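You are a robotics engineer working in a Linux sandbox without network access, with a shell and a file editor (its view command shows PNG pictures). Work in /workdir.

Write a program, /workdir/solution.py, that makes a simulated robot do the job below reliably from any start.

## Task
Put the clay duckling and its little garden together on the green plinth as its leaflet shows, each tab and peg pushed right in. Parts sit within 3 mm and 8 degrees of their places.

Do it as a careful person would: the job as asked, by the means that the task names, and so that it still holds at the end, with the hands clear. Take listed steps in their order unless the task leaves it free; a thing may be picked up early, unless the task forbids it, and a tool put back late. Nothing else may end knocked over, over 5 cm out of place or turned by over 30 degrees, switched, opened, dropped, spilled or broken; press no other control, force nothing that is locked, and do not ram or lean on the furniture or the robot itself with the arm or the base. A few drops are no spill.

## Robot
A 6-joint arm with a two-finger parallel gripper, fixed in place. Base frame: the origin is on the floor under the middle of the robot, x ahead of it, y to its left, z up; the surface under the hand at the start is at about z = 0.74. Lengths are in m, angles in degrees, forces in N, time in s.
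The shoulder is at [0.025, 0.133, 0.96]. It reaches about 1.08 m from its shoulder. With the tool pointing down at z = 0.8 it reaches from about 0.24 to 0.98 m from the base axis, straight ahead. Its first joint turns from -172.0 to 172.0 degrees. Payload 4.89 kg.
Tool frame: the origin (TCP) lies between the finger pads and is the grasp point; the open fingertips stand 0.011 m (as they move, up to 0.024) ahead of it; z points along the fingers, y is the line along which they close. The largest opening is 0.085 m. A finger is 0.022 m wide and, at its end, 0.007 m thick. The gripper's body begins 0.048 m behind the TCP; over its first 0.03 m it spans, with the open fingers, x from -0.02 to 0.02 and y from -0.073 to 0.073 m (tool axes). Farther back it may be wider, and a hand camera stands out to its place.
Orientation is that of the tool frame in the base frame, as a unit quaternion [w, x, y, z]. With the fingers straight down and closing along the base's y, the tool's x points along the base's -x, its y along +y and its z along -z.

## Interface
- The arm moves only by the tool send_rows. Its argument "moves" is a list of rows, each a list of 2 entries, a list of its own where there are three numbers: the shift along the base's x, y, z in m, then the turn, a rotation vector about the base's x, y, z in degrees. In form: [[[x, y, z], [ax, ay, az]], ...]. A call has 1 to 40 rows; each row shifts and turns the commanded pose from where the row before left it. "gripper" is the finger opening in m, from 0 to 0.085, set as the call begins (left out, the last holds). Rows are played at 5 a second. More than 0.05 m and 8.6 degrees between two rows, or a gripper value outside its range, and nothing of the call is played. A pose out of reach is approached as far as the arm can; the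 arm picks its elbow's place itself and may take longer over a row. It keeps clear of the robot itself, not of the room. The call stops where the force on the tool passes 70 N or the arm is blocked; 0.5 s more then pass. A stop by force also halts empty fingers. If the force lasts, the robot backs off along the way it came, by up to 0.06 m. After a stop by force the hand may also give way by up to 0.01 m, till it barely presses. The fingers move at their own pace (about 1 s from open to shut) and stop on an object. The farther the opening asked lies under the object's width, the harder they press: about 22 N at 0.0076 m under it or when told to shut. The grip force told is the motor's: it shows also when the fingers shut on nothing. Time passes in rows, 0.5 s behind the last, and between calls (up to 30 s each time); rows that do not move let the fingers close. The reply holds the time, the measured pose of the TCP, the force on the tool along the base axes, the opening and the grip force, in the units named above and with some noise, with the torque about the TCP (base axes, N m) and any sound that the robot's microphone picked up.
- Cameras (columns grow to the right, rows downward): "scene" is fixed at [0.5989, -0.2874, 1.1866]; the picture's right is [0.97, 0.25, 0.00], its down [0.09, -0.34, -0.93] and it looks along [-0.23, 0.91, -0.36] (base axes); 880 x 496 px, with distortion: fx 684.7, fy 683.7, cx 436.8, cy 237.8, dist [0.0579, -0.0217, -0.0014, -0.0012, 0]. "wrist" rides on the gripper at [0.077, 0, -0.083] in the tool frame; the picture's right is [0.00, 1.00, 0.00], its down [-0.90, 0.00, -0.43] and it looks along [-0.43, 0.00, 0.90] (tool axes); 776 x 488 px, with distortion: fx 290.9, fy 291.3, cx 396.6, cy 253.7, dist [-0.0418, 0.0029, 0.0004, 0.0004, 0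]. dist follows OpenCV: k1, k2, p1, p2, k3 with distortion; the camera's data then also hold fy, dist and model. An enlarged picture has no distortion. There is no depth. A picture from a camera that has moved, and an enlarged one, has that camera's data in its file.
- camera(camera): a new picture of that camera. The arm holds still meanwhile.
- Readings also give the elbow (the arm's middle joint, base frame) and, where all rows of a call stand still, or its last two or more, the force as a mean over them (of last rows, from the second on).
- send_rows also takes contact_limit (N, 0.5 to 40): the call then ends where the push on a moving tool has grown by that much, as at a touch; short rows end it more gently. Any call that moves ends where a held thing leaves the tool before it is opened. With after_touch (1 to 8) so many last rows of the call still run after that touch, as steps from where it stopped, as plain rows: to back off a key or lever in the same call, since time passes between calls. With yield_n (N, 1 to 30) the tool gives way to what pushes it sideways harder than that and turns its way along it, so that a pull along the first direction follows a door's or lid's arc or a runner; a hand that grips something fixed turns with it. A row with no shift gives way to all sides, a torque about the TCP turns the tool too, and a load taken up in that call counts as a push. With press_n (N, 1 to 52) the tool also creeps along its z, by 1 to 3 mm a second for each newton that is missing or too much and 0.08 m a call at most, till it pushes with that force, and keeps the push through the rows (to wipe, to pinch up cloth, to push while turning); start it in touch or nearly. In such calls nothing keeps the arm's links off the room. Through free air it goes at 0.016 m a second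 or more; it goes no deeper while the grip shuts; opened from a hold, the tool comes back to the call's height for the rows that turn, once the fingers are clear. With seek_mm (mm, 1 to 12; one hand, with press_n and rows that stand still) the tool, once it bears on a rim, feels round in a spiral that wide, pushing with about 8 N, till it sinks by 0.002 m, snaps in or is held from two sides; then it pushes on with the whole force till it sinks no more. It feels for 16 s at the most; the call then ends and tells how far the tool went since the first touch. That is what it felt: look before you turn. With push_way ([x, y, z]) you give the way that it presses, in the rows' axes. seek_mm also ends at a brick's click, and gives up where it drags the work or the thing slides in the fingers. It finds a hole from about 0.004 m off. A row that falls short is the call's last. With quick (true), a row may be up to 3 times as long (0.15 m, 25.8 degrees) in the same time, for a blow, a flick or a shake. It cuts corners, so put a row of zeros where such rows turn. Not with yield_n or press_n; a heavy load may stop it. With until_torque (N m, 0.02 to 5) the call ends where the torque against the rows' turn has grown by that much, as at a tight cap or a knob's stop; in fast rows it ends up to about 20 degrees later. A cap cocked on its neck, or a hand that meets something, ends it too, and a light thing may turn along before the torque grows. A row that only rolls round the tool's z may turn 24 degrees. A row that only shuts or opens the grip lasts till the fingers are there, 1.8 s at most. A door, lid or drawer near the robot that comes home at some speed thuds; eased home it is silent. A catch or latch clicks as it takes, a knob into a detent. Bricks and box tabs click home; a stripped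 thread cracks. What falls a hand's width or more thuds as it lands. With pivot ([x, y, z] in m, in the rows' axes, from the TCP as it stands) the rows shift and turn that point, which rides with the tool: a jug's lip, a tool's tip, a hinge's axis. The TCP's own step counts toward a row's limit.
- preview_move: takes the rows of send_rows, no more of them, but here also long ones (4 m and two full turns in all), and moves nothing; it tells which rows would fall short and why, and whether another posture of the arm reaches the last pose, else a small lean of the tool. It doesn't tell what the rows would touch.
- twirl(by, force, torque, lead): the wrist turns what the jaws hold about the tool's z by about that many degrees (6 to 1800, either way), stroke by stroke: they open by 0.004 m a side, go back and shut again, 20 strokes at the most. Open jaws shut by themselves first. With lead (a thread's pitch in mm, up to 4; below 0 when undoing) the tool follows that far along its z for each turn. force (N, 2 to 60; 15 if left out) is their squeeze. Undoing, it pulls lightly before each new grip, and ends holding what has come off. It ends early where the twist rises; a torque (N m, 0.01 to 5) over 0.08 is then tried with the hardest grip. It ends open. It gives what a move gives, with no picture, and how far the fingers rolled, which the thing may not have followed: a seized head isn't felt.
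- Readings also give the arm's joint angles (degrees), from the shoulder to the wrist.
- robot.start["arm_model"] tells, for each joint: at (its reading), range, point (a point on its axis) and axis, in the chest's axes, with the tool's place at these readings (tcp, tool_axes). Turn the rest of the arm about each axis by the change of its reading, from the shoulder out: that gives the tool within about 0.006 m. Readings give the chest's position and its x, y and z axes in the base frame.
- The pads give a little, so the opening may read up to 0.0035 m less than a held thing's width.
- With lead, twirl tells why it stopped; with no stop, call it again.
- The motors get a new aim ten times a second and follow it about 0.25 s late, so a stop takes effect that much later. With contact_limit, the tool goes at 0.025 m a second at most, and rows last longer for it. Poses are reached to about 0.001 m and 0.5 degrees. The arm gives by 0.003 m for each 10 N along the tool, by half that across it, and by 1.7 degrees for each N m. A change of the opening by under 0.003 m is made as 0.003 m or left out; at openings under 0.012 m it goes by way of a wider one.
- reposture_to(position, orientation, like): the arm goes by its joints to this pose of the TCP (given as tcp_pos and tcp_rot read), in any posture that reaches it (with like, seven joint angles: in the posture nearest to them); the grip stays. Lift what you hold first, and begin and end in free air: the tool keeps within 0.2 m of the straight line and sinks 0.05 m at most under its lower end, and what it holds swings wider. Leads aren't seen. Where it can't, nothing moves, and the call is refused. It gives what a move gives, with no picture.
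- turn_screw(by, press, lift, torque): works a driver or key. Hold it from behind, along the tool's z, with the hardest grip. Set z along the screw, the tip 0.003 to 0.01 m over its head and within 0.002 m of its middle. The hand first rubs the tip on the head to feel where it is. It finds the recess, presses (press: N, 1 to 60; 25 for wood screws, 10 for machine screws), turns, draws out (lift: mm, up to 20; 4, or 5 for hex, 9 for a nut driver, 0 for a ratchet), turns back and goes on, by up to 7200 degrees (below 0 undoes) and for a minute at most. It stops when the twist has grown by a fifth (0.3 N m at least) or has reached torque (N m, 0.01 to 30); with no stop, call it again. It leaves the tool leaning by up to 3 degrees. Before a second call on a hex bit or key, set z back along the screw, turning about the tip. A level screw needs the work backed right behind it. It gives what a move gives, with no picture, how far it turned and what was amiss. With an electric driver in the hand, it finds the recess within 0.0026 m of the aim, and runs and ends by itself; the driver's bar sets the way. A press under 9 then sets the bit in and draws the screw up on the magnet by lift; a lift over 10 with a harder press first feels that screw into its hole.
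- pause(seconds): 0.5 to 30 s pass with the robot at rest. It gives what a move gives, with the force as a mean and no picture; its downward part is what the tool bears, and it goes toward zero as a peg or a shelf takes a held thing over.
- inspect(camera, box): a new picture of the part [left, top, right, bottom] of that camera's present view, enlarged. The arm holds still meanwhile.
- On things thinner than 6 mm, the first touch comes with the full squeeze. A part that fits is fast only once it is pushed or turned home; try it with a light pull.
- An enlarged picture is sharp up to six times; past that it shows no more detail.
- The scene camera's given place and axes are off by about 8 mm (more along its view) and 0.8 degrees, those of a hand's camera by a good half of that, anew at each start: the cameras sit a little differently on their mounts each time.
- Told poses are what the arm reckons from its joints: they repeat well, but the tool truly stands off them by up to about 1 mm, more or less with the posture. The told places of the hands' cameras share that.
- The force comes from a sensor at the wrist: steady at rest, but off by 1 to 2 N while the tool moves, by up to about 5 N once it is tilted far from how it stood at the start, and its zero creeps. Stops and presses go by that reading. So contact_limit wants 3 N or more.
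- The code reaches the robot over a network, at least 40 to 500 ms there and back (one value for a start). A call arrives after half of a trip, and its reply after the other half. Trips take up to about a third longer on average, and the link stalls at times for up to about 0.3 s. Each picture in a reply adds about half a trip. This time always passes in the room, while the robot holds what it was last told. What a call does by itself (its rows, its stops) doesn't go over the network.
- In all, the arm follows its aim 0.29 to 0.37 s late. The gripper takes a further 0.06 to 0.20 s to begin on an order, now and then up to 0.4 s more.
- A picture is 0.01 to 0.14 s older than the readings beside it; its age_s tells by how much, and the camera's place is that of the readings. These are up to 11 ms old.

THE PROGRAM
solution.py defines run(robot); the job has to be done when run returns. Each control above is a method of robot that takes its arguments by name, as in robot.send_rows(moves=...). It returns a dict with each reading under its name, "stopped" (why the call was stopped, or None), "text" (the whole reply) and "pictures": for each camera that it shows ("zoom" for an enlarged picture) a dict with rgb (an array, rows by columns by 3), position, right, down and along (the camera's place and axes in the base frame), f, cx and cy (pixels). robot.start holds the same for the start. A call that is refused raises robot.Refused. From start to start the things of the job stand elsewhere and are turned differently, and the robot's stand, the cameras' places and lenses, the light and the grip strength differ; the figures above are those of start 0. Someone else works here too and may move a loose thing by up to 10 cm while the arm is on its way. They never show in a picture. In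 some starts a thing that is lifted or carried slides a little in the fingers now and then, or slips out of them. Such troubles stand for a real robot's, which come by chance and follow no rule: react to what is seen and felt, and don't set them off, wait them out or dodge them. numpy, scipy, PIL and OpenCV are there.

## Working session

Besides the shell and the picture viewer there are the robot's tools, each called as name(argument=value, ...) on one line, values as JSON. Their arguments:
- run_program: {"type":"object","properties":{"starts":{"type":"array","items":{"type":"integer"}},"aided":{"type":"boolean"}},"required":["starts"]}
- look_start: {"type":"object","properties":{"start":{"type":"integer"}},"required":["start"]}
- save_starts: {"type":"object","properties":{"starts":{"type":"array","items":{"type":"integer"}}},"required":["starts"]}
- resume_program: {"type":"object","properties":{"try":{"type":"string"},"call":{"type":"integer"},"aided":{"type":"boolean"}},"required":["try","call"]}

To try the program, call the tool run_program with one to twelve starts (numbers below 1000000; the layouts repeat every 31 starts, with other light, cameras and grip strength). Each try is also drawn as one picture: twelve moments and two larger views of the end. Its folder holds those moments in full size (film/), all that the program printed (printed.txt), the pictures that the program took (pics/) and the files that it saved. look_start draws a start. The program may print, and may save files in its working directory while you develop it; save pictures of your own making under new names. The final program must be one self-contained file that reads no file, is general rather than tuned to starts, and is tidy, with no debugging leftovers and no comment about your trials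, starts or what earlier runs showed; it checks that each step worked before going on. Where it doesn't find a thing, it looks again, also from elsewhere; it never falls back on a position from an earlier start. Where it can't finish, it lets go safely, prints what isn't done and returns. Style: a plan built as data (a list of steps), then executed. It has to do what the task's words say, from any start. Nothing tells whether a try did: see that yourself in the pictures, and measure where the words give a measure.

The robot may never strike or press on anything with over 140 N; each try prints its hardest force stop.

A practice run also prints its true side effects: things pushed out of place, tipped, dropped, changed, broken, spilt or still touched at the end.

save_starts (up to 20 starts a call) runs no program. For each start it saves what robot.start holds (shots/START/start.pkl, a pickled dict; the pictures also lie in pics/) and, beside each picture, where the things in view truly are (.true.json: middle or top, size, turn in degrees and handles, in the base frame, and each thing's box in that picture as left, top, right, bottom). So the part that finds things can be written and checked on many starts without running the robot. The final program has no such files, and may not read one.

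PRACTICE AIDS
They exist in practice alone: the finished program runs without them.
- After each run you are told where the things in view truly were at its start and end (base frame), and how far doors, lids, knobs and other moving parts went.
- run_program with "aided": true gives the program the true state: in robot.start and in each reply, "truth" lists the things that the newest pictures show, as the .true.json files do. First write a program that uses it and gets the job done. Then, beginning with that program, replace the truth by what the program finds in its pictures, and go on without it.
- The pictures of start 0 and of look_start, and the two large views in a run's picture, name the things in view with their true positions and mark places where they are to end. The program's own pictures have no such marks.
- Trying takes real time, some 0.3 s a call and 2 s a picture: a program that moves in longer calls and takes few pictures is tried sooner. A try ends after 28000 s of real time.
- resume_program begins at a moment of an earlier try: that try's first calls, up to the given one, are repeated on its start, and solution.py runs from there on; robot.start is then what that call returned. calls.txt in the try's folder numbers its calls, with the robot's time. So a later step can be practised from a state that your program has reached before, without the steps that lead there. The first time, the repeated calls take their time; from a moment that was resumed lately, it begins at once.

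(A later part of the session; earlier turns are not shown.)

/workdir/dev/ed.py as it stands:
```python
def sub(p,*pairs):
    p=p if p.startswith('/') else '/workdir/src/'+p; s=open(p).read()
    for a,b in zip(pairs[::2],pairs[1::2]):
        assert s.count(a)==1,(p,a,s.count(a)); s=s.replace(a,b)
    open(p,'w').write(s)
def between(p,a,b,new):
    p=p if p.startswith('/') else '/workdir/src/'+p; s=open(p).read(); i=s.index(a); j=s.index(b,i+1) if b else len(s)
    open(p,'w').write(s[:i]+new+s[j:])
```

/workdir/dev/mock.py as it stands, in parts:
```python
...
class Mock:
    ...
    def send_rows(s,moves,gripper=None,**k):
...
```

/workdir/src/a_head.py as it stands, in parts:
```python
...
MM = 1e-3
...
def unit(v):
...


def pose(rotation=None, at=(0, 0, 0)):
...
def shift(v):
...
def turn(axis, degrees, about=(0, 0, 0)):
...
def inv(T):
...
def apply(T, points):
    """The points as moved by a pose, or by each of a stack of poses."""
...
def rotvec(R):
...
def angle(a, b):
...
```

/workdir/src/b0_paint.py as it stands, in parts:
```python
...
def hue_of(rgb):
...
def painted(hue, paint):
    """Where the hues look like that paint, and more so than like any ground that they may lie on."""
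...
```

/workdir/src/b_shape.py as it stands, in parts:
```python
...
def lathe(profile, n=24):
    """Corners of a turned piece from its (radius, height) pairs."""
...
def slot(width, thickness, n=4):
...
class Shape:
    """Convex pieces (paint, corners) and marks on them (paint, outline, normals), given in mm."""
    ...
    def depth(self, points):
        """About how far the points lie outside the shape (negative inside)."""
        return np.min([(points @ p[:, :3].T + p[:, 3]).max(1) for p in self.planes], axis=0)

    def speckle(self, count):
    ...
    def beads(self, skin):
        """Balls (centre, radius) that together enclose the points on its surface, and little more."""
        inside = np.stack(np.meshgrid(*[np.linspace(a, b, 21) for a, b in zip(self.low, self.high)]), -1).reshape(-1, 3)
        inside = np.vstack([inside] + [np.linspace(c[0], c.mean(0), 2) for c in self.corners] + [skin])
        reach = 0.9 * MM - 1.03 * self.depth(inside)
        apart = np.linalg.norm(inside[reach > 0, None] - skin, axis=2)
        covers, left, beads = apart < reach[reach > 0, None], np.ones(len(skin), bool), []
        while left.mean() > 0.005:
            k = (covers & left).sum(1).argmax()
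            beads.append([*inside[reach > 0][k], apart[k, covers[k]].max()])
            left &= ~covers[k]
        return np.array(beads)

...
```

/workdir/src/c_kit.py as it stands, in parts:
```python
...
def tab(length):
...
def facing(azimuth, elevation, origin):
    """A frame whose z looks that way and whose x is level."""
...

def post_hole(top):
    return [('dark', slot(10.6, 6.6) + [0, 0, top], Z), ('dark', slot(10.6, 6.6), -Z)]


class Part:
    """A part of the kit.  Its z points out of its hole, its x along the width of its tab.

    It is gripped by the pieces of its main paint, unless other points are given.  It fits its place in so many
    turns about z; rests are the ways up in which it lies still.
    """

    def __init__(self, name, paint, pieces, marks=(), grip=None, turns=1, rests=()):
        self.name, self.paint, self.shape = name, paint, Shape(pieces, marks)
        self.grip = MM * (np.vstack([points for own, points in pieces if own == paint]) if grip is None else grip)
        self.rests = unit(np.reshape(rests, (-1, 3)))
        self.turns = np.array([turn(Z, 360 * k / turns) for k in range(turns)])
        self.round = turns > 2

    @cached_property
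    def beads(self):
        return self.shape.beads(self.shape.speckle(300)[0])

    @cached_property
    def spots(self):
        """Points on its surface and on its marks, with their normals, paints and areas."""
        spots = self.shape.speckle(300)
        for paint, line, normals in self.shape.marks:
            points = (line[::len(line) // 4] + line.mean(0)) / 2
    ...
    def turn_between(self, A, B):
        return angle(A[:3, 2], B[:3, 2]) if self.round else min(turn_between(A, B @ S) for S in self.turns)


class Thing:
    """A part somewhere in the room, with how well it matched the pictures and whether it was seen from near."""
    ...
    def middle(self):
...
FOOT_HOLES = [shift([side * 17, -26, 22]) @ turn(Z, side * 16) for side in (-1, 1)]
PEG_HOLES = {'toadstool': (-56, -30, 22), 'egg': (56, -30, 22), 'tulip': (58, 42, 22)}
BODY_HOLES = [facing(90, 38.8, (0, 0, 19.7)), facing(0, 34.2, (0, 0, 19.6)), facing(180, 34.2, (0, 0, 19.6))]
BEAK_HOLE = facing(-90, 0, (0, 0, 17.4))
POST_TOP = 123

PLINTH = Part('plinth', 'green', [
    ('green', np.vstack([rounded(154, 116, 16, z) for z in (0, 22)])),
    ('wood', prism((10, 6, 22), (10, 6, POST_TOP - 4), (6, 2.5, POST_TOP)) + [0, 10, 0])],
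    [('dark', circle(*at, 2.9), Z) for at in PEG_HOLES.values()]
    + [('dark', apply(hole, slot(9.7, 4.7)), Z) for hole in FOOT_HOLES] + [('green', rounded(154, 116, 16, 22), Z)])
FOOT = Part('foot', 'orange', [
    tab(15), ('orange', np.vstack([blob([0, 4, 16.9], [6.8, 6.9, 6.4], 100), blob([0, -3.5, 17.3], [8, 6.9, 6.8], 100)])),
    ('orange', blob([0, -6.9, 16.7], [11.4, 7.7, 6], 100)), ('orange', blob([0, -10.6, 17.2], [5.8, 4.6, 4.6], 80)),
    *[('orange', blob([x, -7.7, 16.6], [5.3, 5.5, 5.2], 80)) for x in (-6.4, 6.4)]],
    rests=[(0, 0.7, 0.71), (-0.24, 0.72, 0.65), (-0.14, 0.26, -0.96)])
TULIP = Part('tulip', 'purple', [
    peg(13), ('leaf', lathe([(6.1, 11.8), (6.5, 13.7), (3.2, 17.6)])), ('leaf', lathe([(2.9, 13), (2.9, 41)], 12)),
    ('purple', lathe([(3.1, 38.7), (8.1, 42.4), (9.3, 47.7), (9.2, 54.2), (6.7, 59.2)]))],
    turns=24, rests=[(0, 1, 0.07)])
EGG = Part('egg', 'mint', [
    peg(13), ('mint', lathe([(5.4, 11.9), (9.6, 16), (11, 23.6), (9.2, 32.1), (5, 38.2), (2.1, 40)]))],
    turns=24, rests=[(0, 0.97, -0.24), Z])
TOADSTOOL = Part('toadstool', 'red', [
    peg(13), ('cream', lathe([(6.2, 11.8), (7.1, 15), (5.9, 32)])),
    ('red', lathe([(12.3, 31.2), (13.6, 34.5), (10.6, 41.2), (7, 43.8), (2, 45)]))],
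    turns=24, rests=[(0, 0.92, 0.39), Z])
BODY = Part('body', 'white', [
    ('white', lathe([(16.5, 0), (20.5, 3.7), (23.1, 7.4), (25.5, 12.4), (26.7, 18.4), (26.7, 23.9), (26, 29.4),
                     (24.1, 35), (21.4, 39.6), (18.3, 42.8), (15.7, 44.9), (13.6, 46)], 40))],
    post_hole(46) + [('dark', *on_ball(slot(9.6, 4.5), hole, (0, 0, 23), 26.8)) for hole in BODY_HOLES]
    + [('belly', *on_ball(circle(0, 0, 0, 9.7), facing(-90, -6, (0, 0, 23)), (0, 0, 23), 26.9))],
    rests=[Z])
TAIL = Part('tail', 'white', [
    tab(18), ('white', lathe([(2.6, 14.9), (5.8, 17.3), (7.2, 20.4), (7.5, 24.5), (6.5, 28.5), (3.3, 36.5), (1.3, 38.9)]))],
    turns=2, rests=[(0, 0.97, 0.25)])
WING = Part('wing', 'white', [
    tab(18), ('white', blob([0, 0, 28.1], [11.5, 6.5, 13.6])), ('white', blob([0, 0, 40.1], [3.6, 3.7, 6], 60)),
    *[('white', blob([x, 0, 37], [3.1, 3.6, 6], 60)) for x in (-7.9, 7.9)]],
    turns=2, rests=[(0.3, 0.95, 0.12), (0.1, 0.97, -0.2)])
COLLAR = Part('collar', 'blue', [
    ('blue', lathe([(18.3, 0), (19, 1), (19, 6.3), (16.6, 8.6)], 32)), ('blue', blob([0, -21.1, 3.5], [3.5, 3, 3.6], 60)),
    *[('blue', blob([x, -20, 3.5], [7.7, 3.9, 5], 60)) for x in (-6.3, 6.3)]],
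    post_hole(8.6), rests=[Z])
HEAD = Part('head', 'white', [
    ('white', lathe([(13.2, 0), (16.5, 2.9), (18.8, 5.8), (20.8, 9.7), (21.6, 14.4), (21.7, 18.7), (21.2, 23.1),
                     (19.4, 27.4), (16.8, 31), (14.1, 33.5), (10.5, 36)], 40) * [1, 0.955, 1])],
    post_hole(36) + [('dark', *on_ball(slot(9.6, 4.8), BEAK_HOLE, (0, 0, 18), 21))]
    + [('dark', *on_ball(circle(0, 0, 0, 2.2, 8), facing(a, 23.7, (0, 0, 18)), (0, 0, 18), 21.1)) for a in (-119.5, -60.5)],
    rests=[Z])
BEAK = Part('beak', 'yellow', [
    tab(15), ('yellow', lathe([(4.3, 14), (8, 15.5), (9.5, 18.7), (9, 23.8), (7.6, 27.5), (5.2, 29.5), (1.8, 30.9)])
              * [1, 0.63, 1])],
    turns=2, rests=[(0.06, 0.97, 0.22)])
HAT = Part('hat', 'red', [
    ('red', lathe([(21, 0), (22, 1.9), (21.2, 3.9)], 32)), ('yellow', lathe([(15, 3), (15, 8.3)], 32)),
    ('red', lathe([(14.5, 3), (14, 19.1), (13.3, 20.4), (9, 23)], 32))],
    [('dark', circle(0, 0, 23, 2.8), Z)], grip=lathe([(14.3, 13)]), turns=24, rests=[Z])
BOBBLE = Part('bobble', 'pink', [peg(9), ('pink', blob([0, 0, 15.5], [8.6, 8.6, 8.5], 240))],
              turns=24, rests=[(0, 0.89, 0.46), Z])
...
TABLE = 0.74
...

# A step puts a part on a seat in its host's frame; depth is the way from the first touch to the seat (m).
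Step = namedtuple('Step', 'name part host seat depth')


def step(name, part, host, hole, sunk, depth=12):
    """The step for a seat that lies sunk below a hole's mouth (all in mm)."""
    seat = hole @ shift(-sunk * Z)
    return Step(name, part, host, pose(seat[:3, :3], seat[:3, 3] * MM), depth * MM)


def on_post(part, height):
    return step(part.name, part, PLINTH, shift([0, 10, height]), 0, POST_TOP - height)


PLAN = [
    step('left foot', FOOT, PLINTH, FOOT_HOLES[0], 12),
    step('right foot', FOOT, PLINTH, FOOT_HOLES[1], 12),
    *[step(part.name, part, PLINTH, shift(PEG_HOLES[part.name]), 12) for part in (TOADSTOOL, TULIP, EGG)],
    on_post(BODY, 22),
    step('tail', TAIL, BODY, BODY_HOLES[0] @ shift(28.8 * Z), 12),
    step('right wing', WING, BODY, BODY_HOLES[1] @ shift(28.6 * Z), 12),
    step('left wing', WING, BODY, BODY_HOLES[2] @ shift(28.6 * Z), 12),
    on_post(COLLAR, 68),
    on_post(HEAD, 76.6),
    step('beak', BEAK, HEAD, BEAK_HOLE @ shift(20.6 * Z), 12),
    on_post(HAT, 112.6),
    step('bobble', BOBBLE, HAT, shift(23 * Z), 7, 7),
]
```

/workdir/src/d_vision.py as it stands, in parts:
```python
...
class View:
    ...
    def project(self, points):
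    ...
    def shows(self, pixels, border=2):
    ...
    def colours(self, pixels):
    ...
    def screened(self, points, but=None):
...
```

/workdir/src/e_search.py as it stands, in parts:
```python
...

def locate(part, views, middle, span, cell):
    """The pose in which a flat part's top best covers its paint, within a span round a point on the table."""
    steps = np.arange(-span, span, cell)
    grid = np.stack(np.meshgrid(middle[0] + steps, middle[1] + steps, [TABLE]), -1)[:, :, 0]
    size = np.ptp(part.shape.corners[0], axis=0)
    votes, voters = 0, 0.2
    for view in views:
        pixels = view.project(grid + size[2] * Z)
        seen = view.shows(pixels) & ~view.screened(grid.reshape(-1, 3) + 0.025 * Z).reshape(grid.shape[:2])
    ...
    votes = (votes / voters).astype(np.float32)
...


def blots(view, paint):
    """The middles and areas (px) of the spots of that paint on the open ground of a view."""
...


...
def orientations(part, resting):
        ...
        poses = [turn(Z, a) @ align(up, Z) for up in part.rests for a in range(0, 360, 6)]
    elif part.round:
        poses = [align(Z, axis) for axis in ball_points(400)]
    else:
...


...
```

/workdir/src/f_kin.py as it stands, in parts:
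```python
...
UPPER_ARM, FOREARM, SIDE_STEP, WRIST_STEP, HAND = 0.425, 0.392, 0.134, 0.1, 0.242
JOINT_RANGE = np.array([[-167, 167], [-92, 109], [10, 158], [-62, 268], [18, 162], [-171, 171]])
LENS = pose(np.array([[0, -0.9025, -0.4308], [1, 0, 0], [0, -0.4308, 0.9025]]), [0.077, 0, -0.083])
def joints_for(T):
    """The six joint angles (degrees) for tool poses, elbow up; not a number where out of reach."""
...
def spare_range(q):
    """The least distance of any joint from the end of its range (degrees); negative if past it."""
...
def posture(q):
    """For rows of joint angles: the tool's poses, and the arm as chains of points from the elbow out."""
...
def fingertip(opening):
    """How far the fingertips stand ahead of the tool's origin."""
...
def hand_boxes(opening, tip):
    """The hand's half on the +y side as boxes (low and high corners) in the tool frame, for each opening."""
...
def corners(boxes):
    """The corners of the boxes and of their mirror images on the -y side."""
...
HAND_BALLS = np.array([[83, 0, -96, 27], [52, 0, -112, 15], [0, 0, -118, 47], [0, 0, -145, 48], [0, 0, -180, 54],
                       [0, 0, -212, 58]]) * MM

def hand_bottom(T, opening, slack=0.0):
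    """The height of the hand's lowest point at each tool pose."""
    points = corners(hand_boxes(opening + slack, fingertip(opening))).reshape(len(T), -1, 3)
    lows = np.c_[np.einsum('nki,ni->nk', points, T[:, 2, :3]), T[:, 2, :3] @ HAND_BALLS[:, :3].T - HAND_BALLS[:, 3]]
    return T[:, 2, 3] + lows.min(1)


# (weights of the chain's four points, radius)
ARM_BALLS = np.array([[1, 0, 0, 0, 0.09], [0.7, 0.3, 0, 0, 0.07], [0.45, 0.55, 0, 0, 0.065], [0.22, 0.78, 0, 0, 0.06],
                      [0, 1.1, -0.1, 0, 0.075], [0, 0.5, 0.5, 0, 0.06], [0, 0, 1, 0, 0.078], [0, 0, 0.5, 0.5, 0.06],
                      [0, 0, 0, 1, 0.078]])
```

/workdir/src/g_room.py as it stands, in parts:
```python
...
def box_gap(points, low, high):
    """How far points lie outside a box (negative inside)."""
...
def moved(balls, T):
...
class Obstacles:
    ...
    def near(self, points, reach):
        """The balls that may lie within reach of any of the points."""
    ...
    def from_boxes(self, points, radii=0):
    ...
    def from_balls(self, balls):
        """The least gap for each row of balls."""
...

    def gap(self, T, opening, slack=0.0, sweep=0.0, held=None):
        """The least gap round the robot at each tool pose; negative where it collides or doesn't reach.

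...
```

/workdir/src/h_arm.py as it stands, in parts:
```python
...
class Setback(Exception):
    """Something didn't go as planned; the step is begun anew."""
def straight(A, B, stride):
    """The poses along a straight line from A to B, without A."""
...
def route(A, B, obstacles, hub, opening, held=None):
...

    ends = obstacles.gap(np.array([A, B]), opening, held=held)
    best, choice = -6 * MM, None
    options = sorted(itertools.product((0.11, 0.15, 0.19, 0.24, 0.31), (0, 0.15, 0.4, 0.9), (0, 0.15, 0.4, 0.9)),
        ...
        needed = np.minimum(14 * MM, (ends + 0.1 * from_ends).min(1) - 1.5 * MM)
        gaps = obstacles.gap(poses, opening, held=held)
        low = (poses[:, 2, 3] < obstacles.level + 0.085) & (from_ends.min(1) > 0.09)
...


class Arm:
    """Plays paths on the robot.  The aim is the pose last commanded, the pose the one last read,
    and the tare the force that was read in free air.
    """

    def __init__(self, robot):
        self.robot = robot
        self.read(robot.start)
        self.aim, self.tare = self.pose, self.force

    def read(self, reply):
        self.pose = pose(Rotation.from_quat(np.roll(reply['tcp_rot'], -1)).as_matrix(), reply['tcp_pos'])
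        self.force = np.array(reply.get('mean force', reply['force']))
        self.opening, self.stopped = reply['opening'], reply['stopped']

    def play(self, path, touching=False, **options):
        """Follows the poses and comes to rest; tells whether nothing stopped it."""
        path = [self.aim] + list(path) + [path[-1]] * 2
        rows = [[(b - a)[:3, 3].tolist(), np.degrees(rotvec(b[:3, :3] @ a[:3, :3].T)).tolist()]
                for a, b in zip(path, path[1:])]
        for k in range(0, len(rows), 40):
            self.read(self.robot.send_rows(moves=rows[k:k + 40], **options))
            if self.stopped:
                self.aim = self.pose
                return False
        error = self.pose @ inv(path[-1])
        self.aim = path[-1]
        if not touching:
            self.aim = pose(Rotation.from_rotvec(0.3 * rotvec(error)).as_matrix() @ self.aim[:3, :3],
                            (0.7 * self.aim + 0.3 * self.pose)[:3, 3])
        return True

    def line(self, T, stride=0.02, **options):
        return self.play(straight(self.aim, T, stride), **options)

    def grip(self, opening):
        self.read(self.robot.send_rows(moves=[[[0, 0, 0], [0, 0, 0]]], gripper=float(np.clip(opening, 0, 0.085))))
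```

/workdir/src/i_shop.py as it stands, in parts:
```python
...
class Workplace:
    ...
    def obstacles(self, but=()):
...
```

```bash
cd /workdir && mkdir -p old && cp -r src old/src_013 && cat > /tmp/e1.py <<'E'
exec(open('/workdir/dev/ed.py').read())
# ---- shapes: less memory
sub('b_shape.py',
"""        return np.min([(points @ p[:, :3].T + p[:, 3]).max(1) for p in self.planes], axis=0)
""","""        batches = np.array_split(points, len(points) // 1000 + 1)
        return np.min([np.concatenate([(batch @ p[:, :3].T + p[:, 3]).max(1) for batch in batches])
                       for p in self.planes], axis=0)
""",
"apart = np.linalg.norm(inside[reach > 0, None] - skin, axis=2)","apart = cdist(inside[reach > 0], skin)")
# ---- kit
between('c_kit.py','def post_hole(top)','    @cached_property\n    def beads',
'''def post_hole(top):
    return [('dark', slot(*SOCKET) + [0, 0, top], Z), ('dark', slot(*SOCKET), -Z)]


class Part:
    """A part of the kit.  Its z points out of its hole, its x along the width of its tab.

    It is best gripped by the pieces of its main paint, unless other points are given.  It fits its place in so many
    turns about z; if it is blind, only its underside shows how it is turned.  Rests are the ways up in which it lies.
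    """

    def __init__(self, name, paint, pieces, marks=(), grip=None, turns=1, rests=(), blind=False):
        self.name, self.paint, self.shape = name, paint, Shape(pieces, marks)
        self.grip = MM * (np.vstack([points for own, points in pieces if own == paint]) if grip is None else grip)
        self.stems = [MM * points for own, points in pieces if own == 'wood']
        self.rests = unit(np.reshape(rests, (-1, 3)))
        self.turns = np.array([turn(Z, 360 * k / turns) for k in range(turns)])
        self.round, self.blind = turns > 2, blind

''')
sub('c_kit.py',
"""        return angle(A[:3, 2], B[:3, 2]) if self.round else min(turn_between(A, B @ S) for S in self.turns)
""","""        \"\"\"The angle between two of its poses, as far as it shows.\"\"\"
        if self.round or self.blind:
            return angle(A[:3, 2], B[:3, 2])
        return min(turn_between(A, B @ S) for S in self.turns)
""",
"[facing(90, 38.8, (0, 0, 19.7)), facing(0, 34.2, (0, 0, 19.6)), facing(180, 34.2, (0, 0, 19.6))]",
"[facing(azimuth, elevation, (0, 0, 21.5)) for azimuth, elevation in ((90, 35), (0, 30), (180, 30))]",
"BEAK_HOLE = facing(-90, 0, (0, 0, 17.4))\nPOST_TOP = 123","BEAK_HOLE = facing(-90, 18.5, (0, -20.6, 17.4))\nPOST_TOP, SOCKET = 123, (10.6, 6.6)",
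"    turns=2, rests=[(0.3, 0.95, 0.12), (0.1, 0.97, -0.2)])",
"    grip=np.array([[11.3, 0, 28.6], [-11.3, 0, 28.6], [0, 6.4, 28.1], [0, -6.4, 28.1]]),\n    turns=2, rests=[(0.3, 0.95, 0.12), (-0.25, 0.96, 0.11), (0.1, 0.97, -0.21), (-0.2, 0.97, -0.12)])",
"grip=lathe([(14.3, 13)]), turns=24, rests=[Z])","grip=lathe([(14.3, 13)], 48), turns=2, rests=[Z], blind=True)")
between('c_kit.py','# A step puts a part',None,
'''# A step puts a part on a seat in its host's frame; depth is the way from the first touch to the seat (m).
Step = namedtuple('Step', 'name part host seat depth')


def into(name, part, host, mouth, depth):
    """The step that sinks a part so deep into a hole (mm)."""
    seat = mouth @ shift(-depth * Z)
    return Step(name, part, host, pose(seat[:3, :3], seat[:3, 3] * MM), depth * MM)


def onto_post(part, height):
    return into(part.name, part, PLINTH, shift([0, 10, POST_TOP]), POST_TOP - height)


PLAN = [
    into('left foot', FOOT, PLINTH, FOOT_HOLES[0], 12),
    into('right foot', FOOT, PLINTH, FOOT_HOLES[1], 12),
    into('toadstool', TOADSTOOL, PLINTH, shift(PEG_HOLES['toadstool']), 12),
    into('tulip', TULIP, PLINTH, shift(PEG_HOLES['tulip']), 12),
    into('egg', EGG, PLINTH, shift(PEG_HOLES['egg']), 12),
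    onto_post(BODY, 22),
    into('tail', TAIL, BODY, BODY_HOLES[0] @ shift(28 * Z), 14),
    into('right wing', WING, BODY, BODY_HOLES[1] @ shift(27.6 * Z), 14),
    into('left wing', WING, BODY, BODY_HOLES[2] @ shift(27.6 * Z), 14),
    onto_post(COLLAR, 69.3),
    onto_post(HEAD, 78),
    into('beak', BEAK, HEAD, BEAK_HOLE, 11.5),
    onto_post(HAT, 114),
    into('bobble', BOBBLE, HAT, shift(23 * Z), 7),
]
''')
# ---- search
between('e_search.py','def locate(','def blots(',
'''def best_rectangle(votes, size, cell):
    """Where a rectangle covers the most votes and has the fewest round it: their mean, its turn, its middle's cell."""
    reach = int(np.hypot(*size) / 2 / cell) + 4
    offsets = np.stack(np.meshgrid(*[np.arange(-reach, reach + 1) * cell] * 2, [0]), -1)[:, :, 0]
    found = []
    for yaw in range(0, 180, 2):
        outside = (abs(apply(turn(Z, -yaw), offsets))[..., :2] - size / 2).max(-1) / cell
        inside = np.clip(0.5 - outside, 0, 1)
        stencil = 3 * inside - 2 * np.clip(3.5 - outside, 0, 1)
        match = cv2.filter2D(votes.astype(np.float32), -1, stencil, borderType=cv2.BORDER_CONSTANT)
        found.append((match.max() / inside.sum(), yaw, match.argmax()))
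    return max(found)


def level_grid(middle, span, cell):
    steps = np.arange(-span, span, cell)
    return np.stack(np.meshgrid(middle[0] + steps, middle[1] + steps, [middle[2]]), -1)[:, :, 0]


def locate(part, views, middle, span, cell):
    """The pose in which a flat part's top best covers its paint, within a span round a point on the table."""
    grid, size = level_grid([*middle[:2], TABLE], span, cell), np.ptp(part.shape.corners[0], axis=0)
    votes, voters = 0, 0.2
    for view in views:
        pixels = view.project(grid + size[2] * Z)
        seen = view.shows(pixels) & ~view.screened(grid.reshape(-1, 3) + 0.025 * Z).reshape(grid.shape[:2])
        votes, voters = votes + seen * (painted(hue_of(view.colours(pixels)), part.paint) - 0.2), voters + seen
    score, yaw, k = best_rectangle(votes / voters, size[:2], cell)
    thing = Thing(part, shift(grid.reshape(-1, 3)[k]) @ turn(Z, yaw))
    thing.score = score / 0.8
    return thing


def socket_turn(thing, view):
    """By how many degrees the dark socket in a part's underside is turned from its x; None if it doesn't show."""
    light = view.colours(view.project(apply(thing.pose, level_grid([0, 0, 0], 11 * MM, 0.25 * MM)))).sum(-1)
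    score, yaw, _ = best_rectangle(1 - light / np.median(light), np.array(SOCKET) * MM, 0.25 * MM)
    return yaw if score > 0.12 else None


''')
sub('e_search.py',"    elif part.round:\n","    elif part.round or part.blind:\n")
# ---- reach
sub('f_kin.py',"[[-167, 167], [-92, 109], [10, 158], [-62, 268], [18, 162], [-171, 171]]","[[-102, 160], [-14, 100], [14, 150], [-30, 220], [24, 142], [-170, 170]]")
between('f_kin.py','def hand_bottom','# (weights of',
'''def hand_bottom(T, opening, slack=0.0):
    """The height of the hand's lowest point at each tool pose."""
    up = T[:, 2, :3].copy()
    up[:, 1] = -abs(up[:, 1])
    lows = np.empty(len(T))
    for rows in np.array_split(np.arange(len(T)), len(T) // 4000 + 1):
        boxes = hand_boxes(opening[rows] + slack, fingertip(opening[rows]))
        lows[rows] = (boxes * up[rows, None, None]).min(2).sum(-1).min(1)
    return T[:, 2, 3] + np.minimum(lows, (up @ HAND_BALLS[:, :3].T - HAND_BALLS[:, 3]).min(1))


''')
between('g_room.py','    def gap(self',None,
'''    def gap(self, T, opening, slack=0.0, sweep=0.0, held=None, overreach=0.0):
        """The least gap round the robot at each tool pose; negative where it collides or doesn't reach.

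        The fingers stand wider by the slack, the hand is swept back along its z, and held balls ride with it.
        """
        opening, q = np.broadcast_to(opening, len(T)), joints_for(T)
        gap = np.where(spare_range(q) > -overreach, hand_bottom(T, opening, slack) - self.level, -1)
        free = np.flatnonzero(gap > 0)
        for rows in (free[k:k + 300] for k in range(0, len(free), 300)):
            boxes = hand_boxes(opening[rows] + slack, fingertip(opening[rows]))
            boxes[..., 0, 2] -= sweep
            points = apply(T[rows], corners(boxes).reshape(len(rows), -1, 3))
            arm = ARM_BALLS[:, :4] @ posture(q[rows])[1]
            balls = [moved(HAND_BALLS, T[rows]), np.dstack([arm, np.tile(ARM_BALLS[:, 4], (len(rows), 1))])]
            balls += [] if held is None else [moved(held, T[rows])]
            least = np.minimum(self.from_boxes(points), self.from_balls(np.hstack(balls)))
            for k in range(boxes.shape[1]):
                others = self.near(points.reshape(len(rows), 2, -1, 8, 3)[:, :, k], 0)
                if len(others):
                    local = apply(inv(T[rows]), others[:, :3]).astype(np.float32)
                    local[..., 1] = abs(local[..., 1])
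                    low, high = boxes[:, k, :, None].astype(np.float32).swapaxes(0, 1)
                    least = np.minimum(least, (box_gap(local, low, high) - others[:, 3]).min(1))
            gap[rows] = least
        return gap
''')
sub('h_arm.py',
"    ends = obstacles.gap(np.array([A, B]), opening, held=held)\n",
"    overreach = 2 + max(-spare_range(joints_for(np.array([A, B]))).min(), 0)\n    ends = obstacles.gap(np.array([A, B]), opening, held=held, overreach=overreach)\n",
"gaps = obstacles.gap(poses, opening, held=held)","gaps = obstacles.gap(poses, opening, held=held, overreach=overreach)")
between('h_arm.py','class Arm:',None,
'''class Arm:
    """Plays paths on the robot.  The aim is the pose last commanded, the pose the one last read,
    and the tare the force that was read in free air.
    """

    def __init__(self, robot):
        self.robot = robot
        self.read(robot.start)
        self.aim, self.tare = self.pose, self.force

    def read(self, reply):
        self.pose = pose(Rotation.from_quat(np.roll(reply['tcp_rot'], -1)).as_matrix(), reply['tcp_pos'])
        self.force, self.opening = np.array(reply.get('mean force', reply['force'])), reply['opening']

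    def play(self, path, touching=False, **options):
        """Follows the poses and comes to rest.  With a contact limit it ends at a touch; any other stop is a setback."""
        path = [self.aim] + list(path) + [path[-1]] * 2
        rows = [[(b - a)[:3, 3].tolist(), np.degrees(rotvec(b[:3, :3] @ a[:3, :3].T)).tolist()]
                for a, b in zip(path, path[1:])]
        for k in range(0, len(rows), 40):
            reply = self.robot.send_rows(moves=rows[k:k + 40], **options)
            self.read(reply)
            stop = reply['stopped'] or ('out of reach' if 'out of reach' in reply['text'] else None)
            if stop:
                self.aim = self.pose
                if 'contact_limit' in options and 'as much as was asked' in stop:
                    return
                raise Setback(f"the arm was stopped ({stop.split(';')[0]})")
        self.aim = path[-1]
        if not touching:
            error = rotvec(self.pose @ inv(self.aim))
            self.aim = pose(Rotation.from_rotvec(0.3 * error).as_matrix() @ self.aim[:3, :3],
                            (0.7 * self.aim + 0.3 * self.pose)[:3, 3])

    def line(self, T, stride=0.02, **options):
        self.play(straight(self.aim, T, stride), **options)

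    def move_by(self, way, stride=0.02, **options):
        self.line(shift(way) @ self.aim, stride, **options)

    def grip(self, opening):
        self.read(self.robot.send_rows(moves=[[[0, 0, 0], [0, 0, 0]]], gripper=float(np.clip(opening, 0, 0.085))))

    def feel(self, direction, way, limit, stride=1.5 * MM):
        """Moves in short steps, yielding sideways, till the push reaches the limit (N); tells how far it went."""
        start, gone = self.pose[:3, 3], 0
        for _ in range(int(3 * way / stride) + 6):
            force = self.force - self.tare
            push, gone = -force @ direction, (self.pose[:3, 3] - start) @ direction
            side = force + push * direction
            if gone > way - 0.2 * MM or (push > limit and np.linalg.norm(side) < 0.4 * push):
                break
            ahead = min(stride, way - gone, max(limit + 1.5 - push, 0) * 0.3 * MM) * (np.linalg.norm(side) < 3)
            self.move_by(ahead * direction + 0.12 * MM * side, touching=True)
        return gone
''')
E
python3 /tmp/e1.py; grep -n "as much as was asked" -r runs/01[0-3]*/log.txt | head -3
```

```text
runs/013_start9/log.txt:392:#971 t2122 play (0.0s) STOPPED stopped in row 2: the force on the tool changed by as much as was asked; the commanded pose now lies on the row's line, as far along as the tool got
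runs/013_start9/log.txt:401:#987 t2147 play (0.0s) STOPPED stopped in row 8: the force on the tool changed by as much as was asked; the commanded pose now lies on the row's line, as far along as the tool got
```

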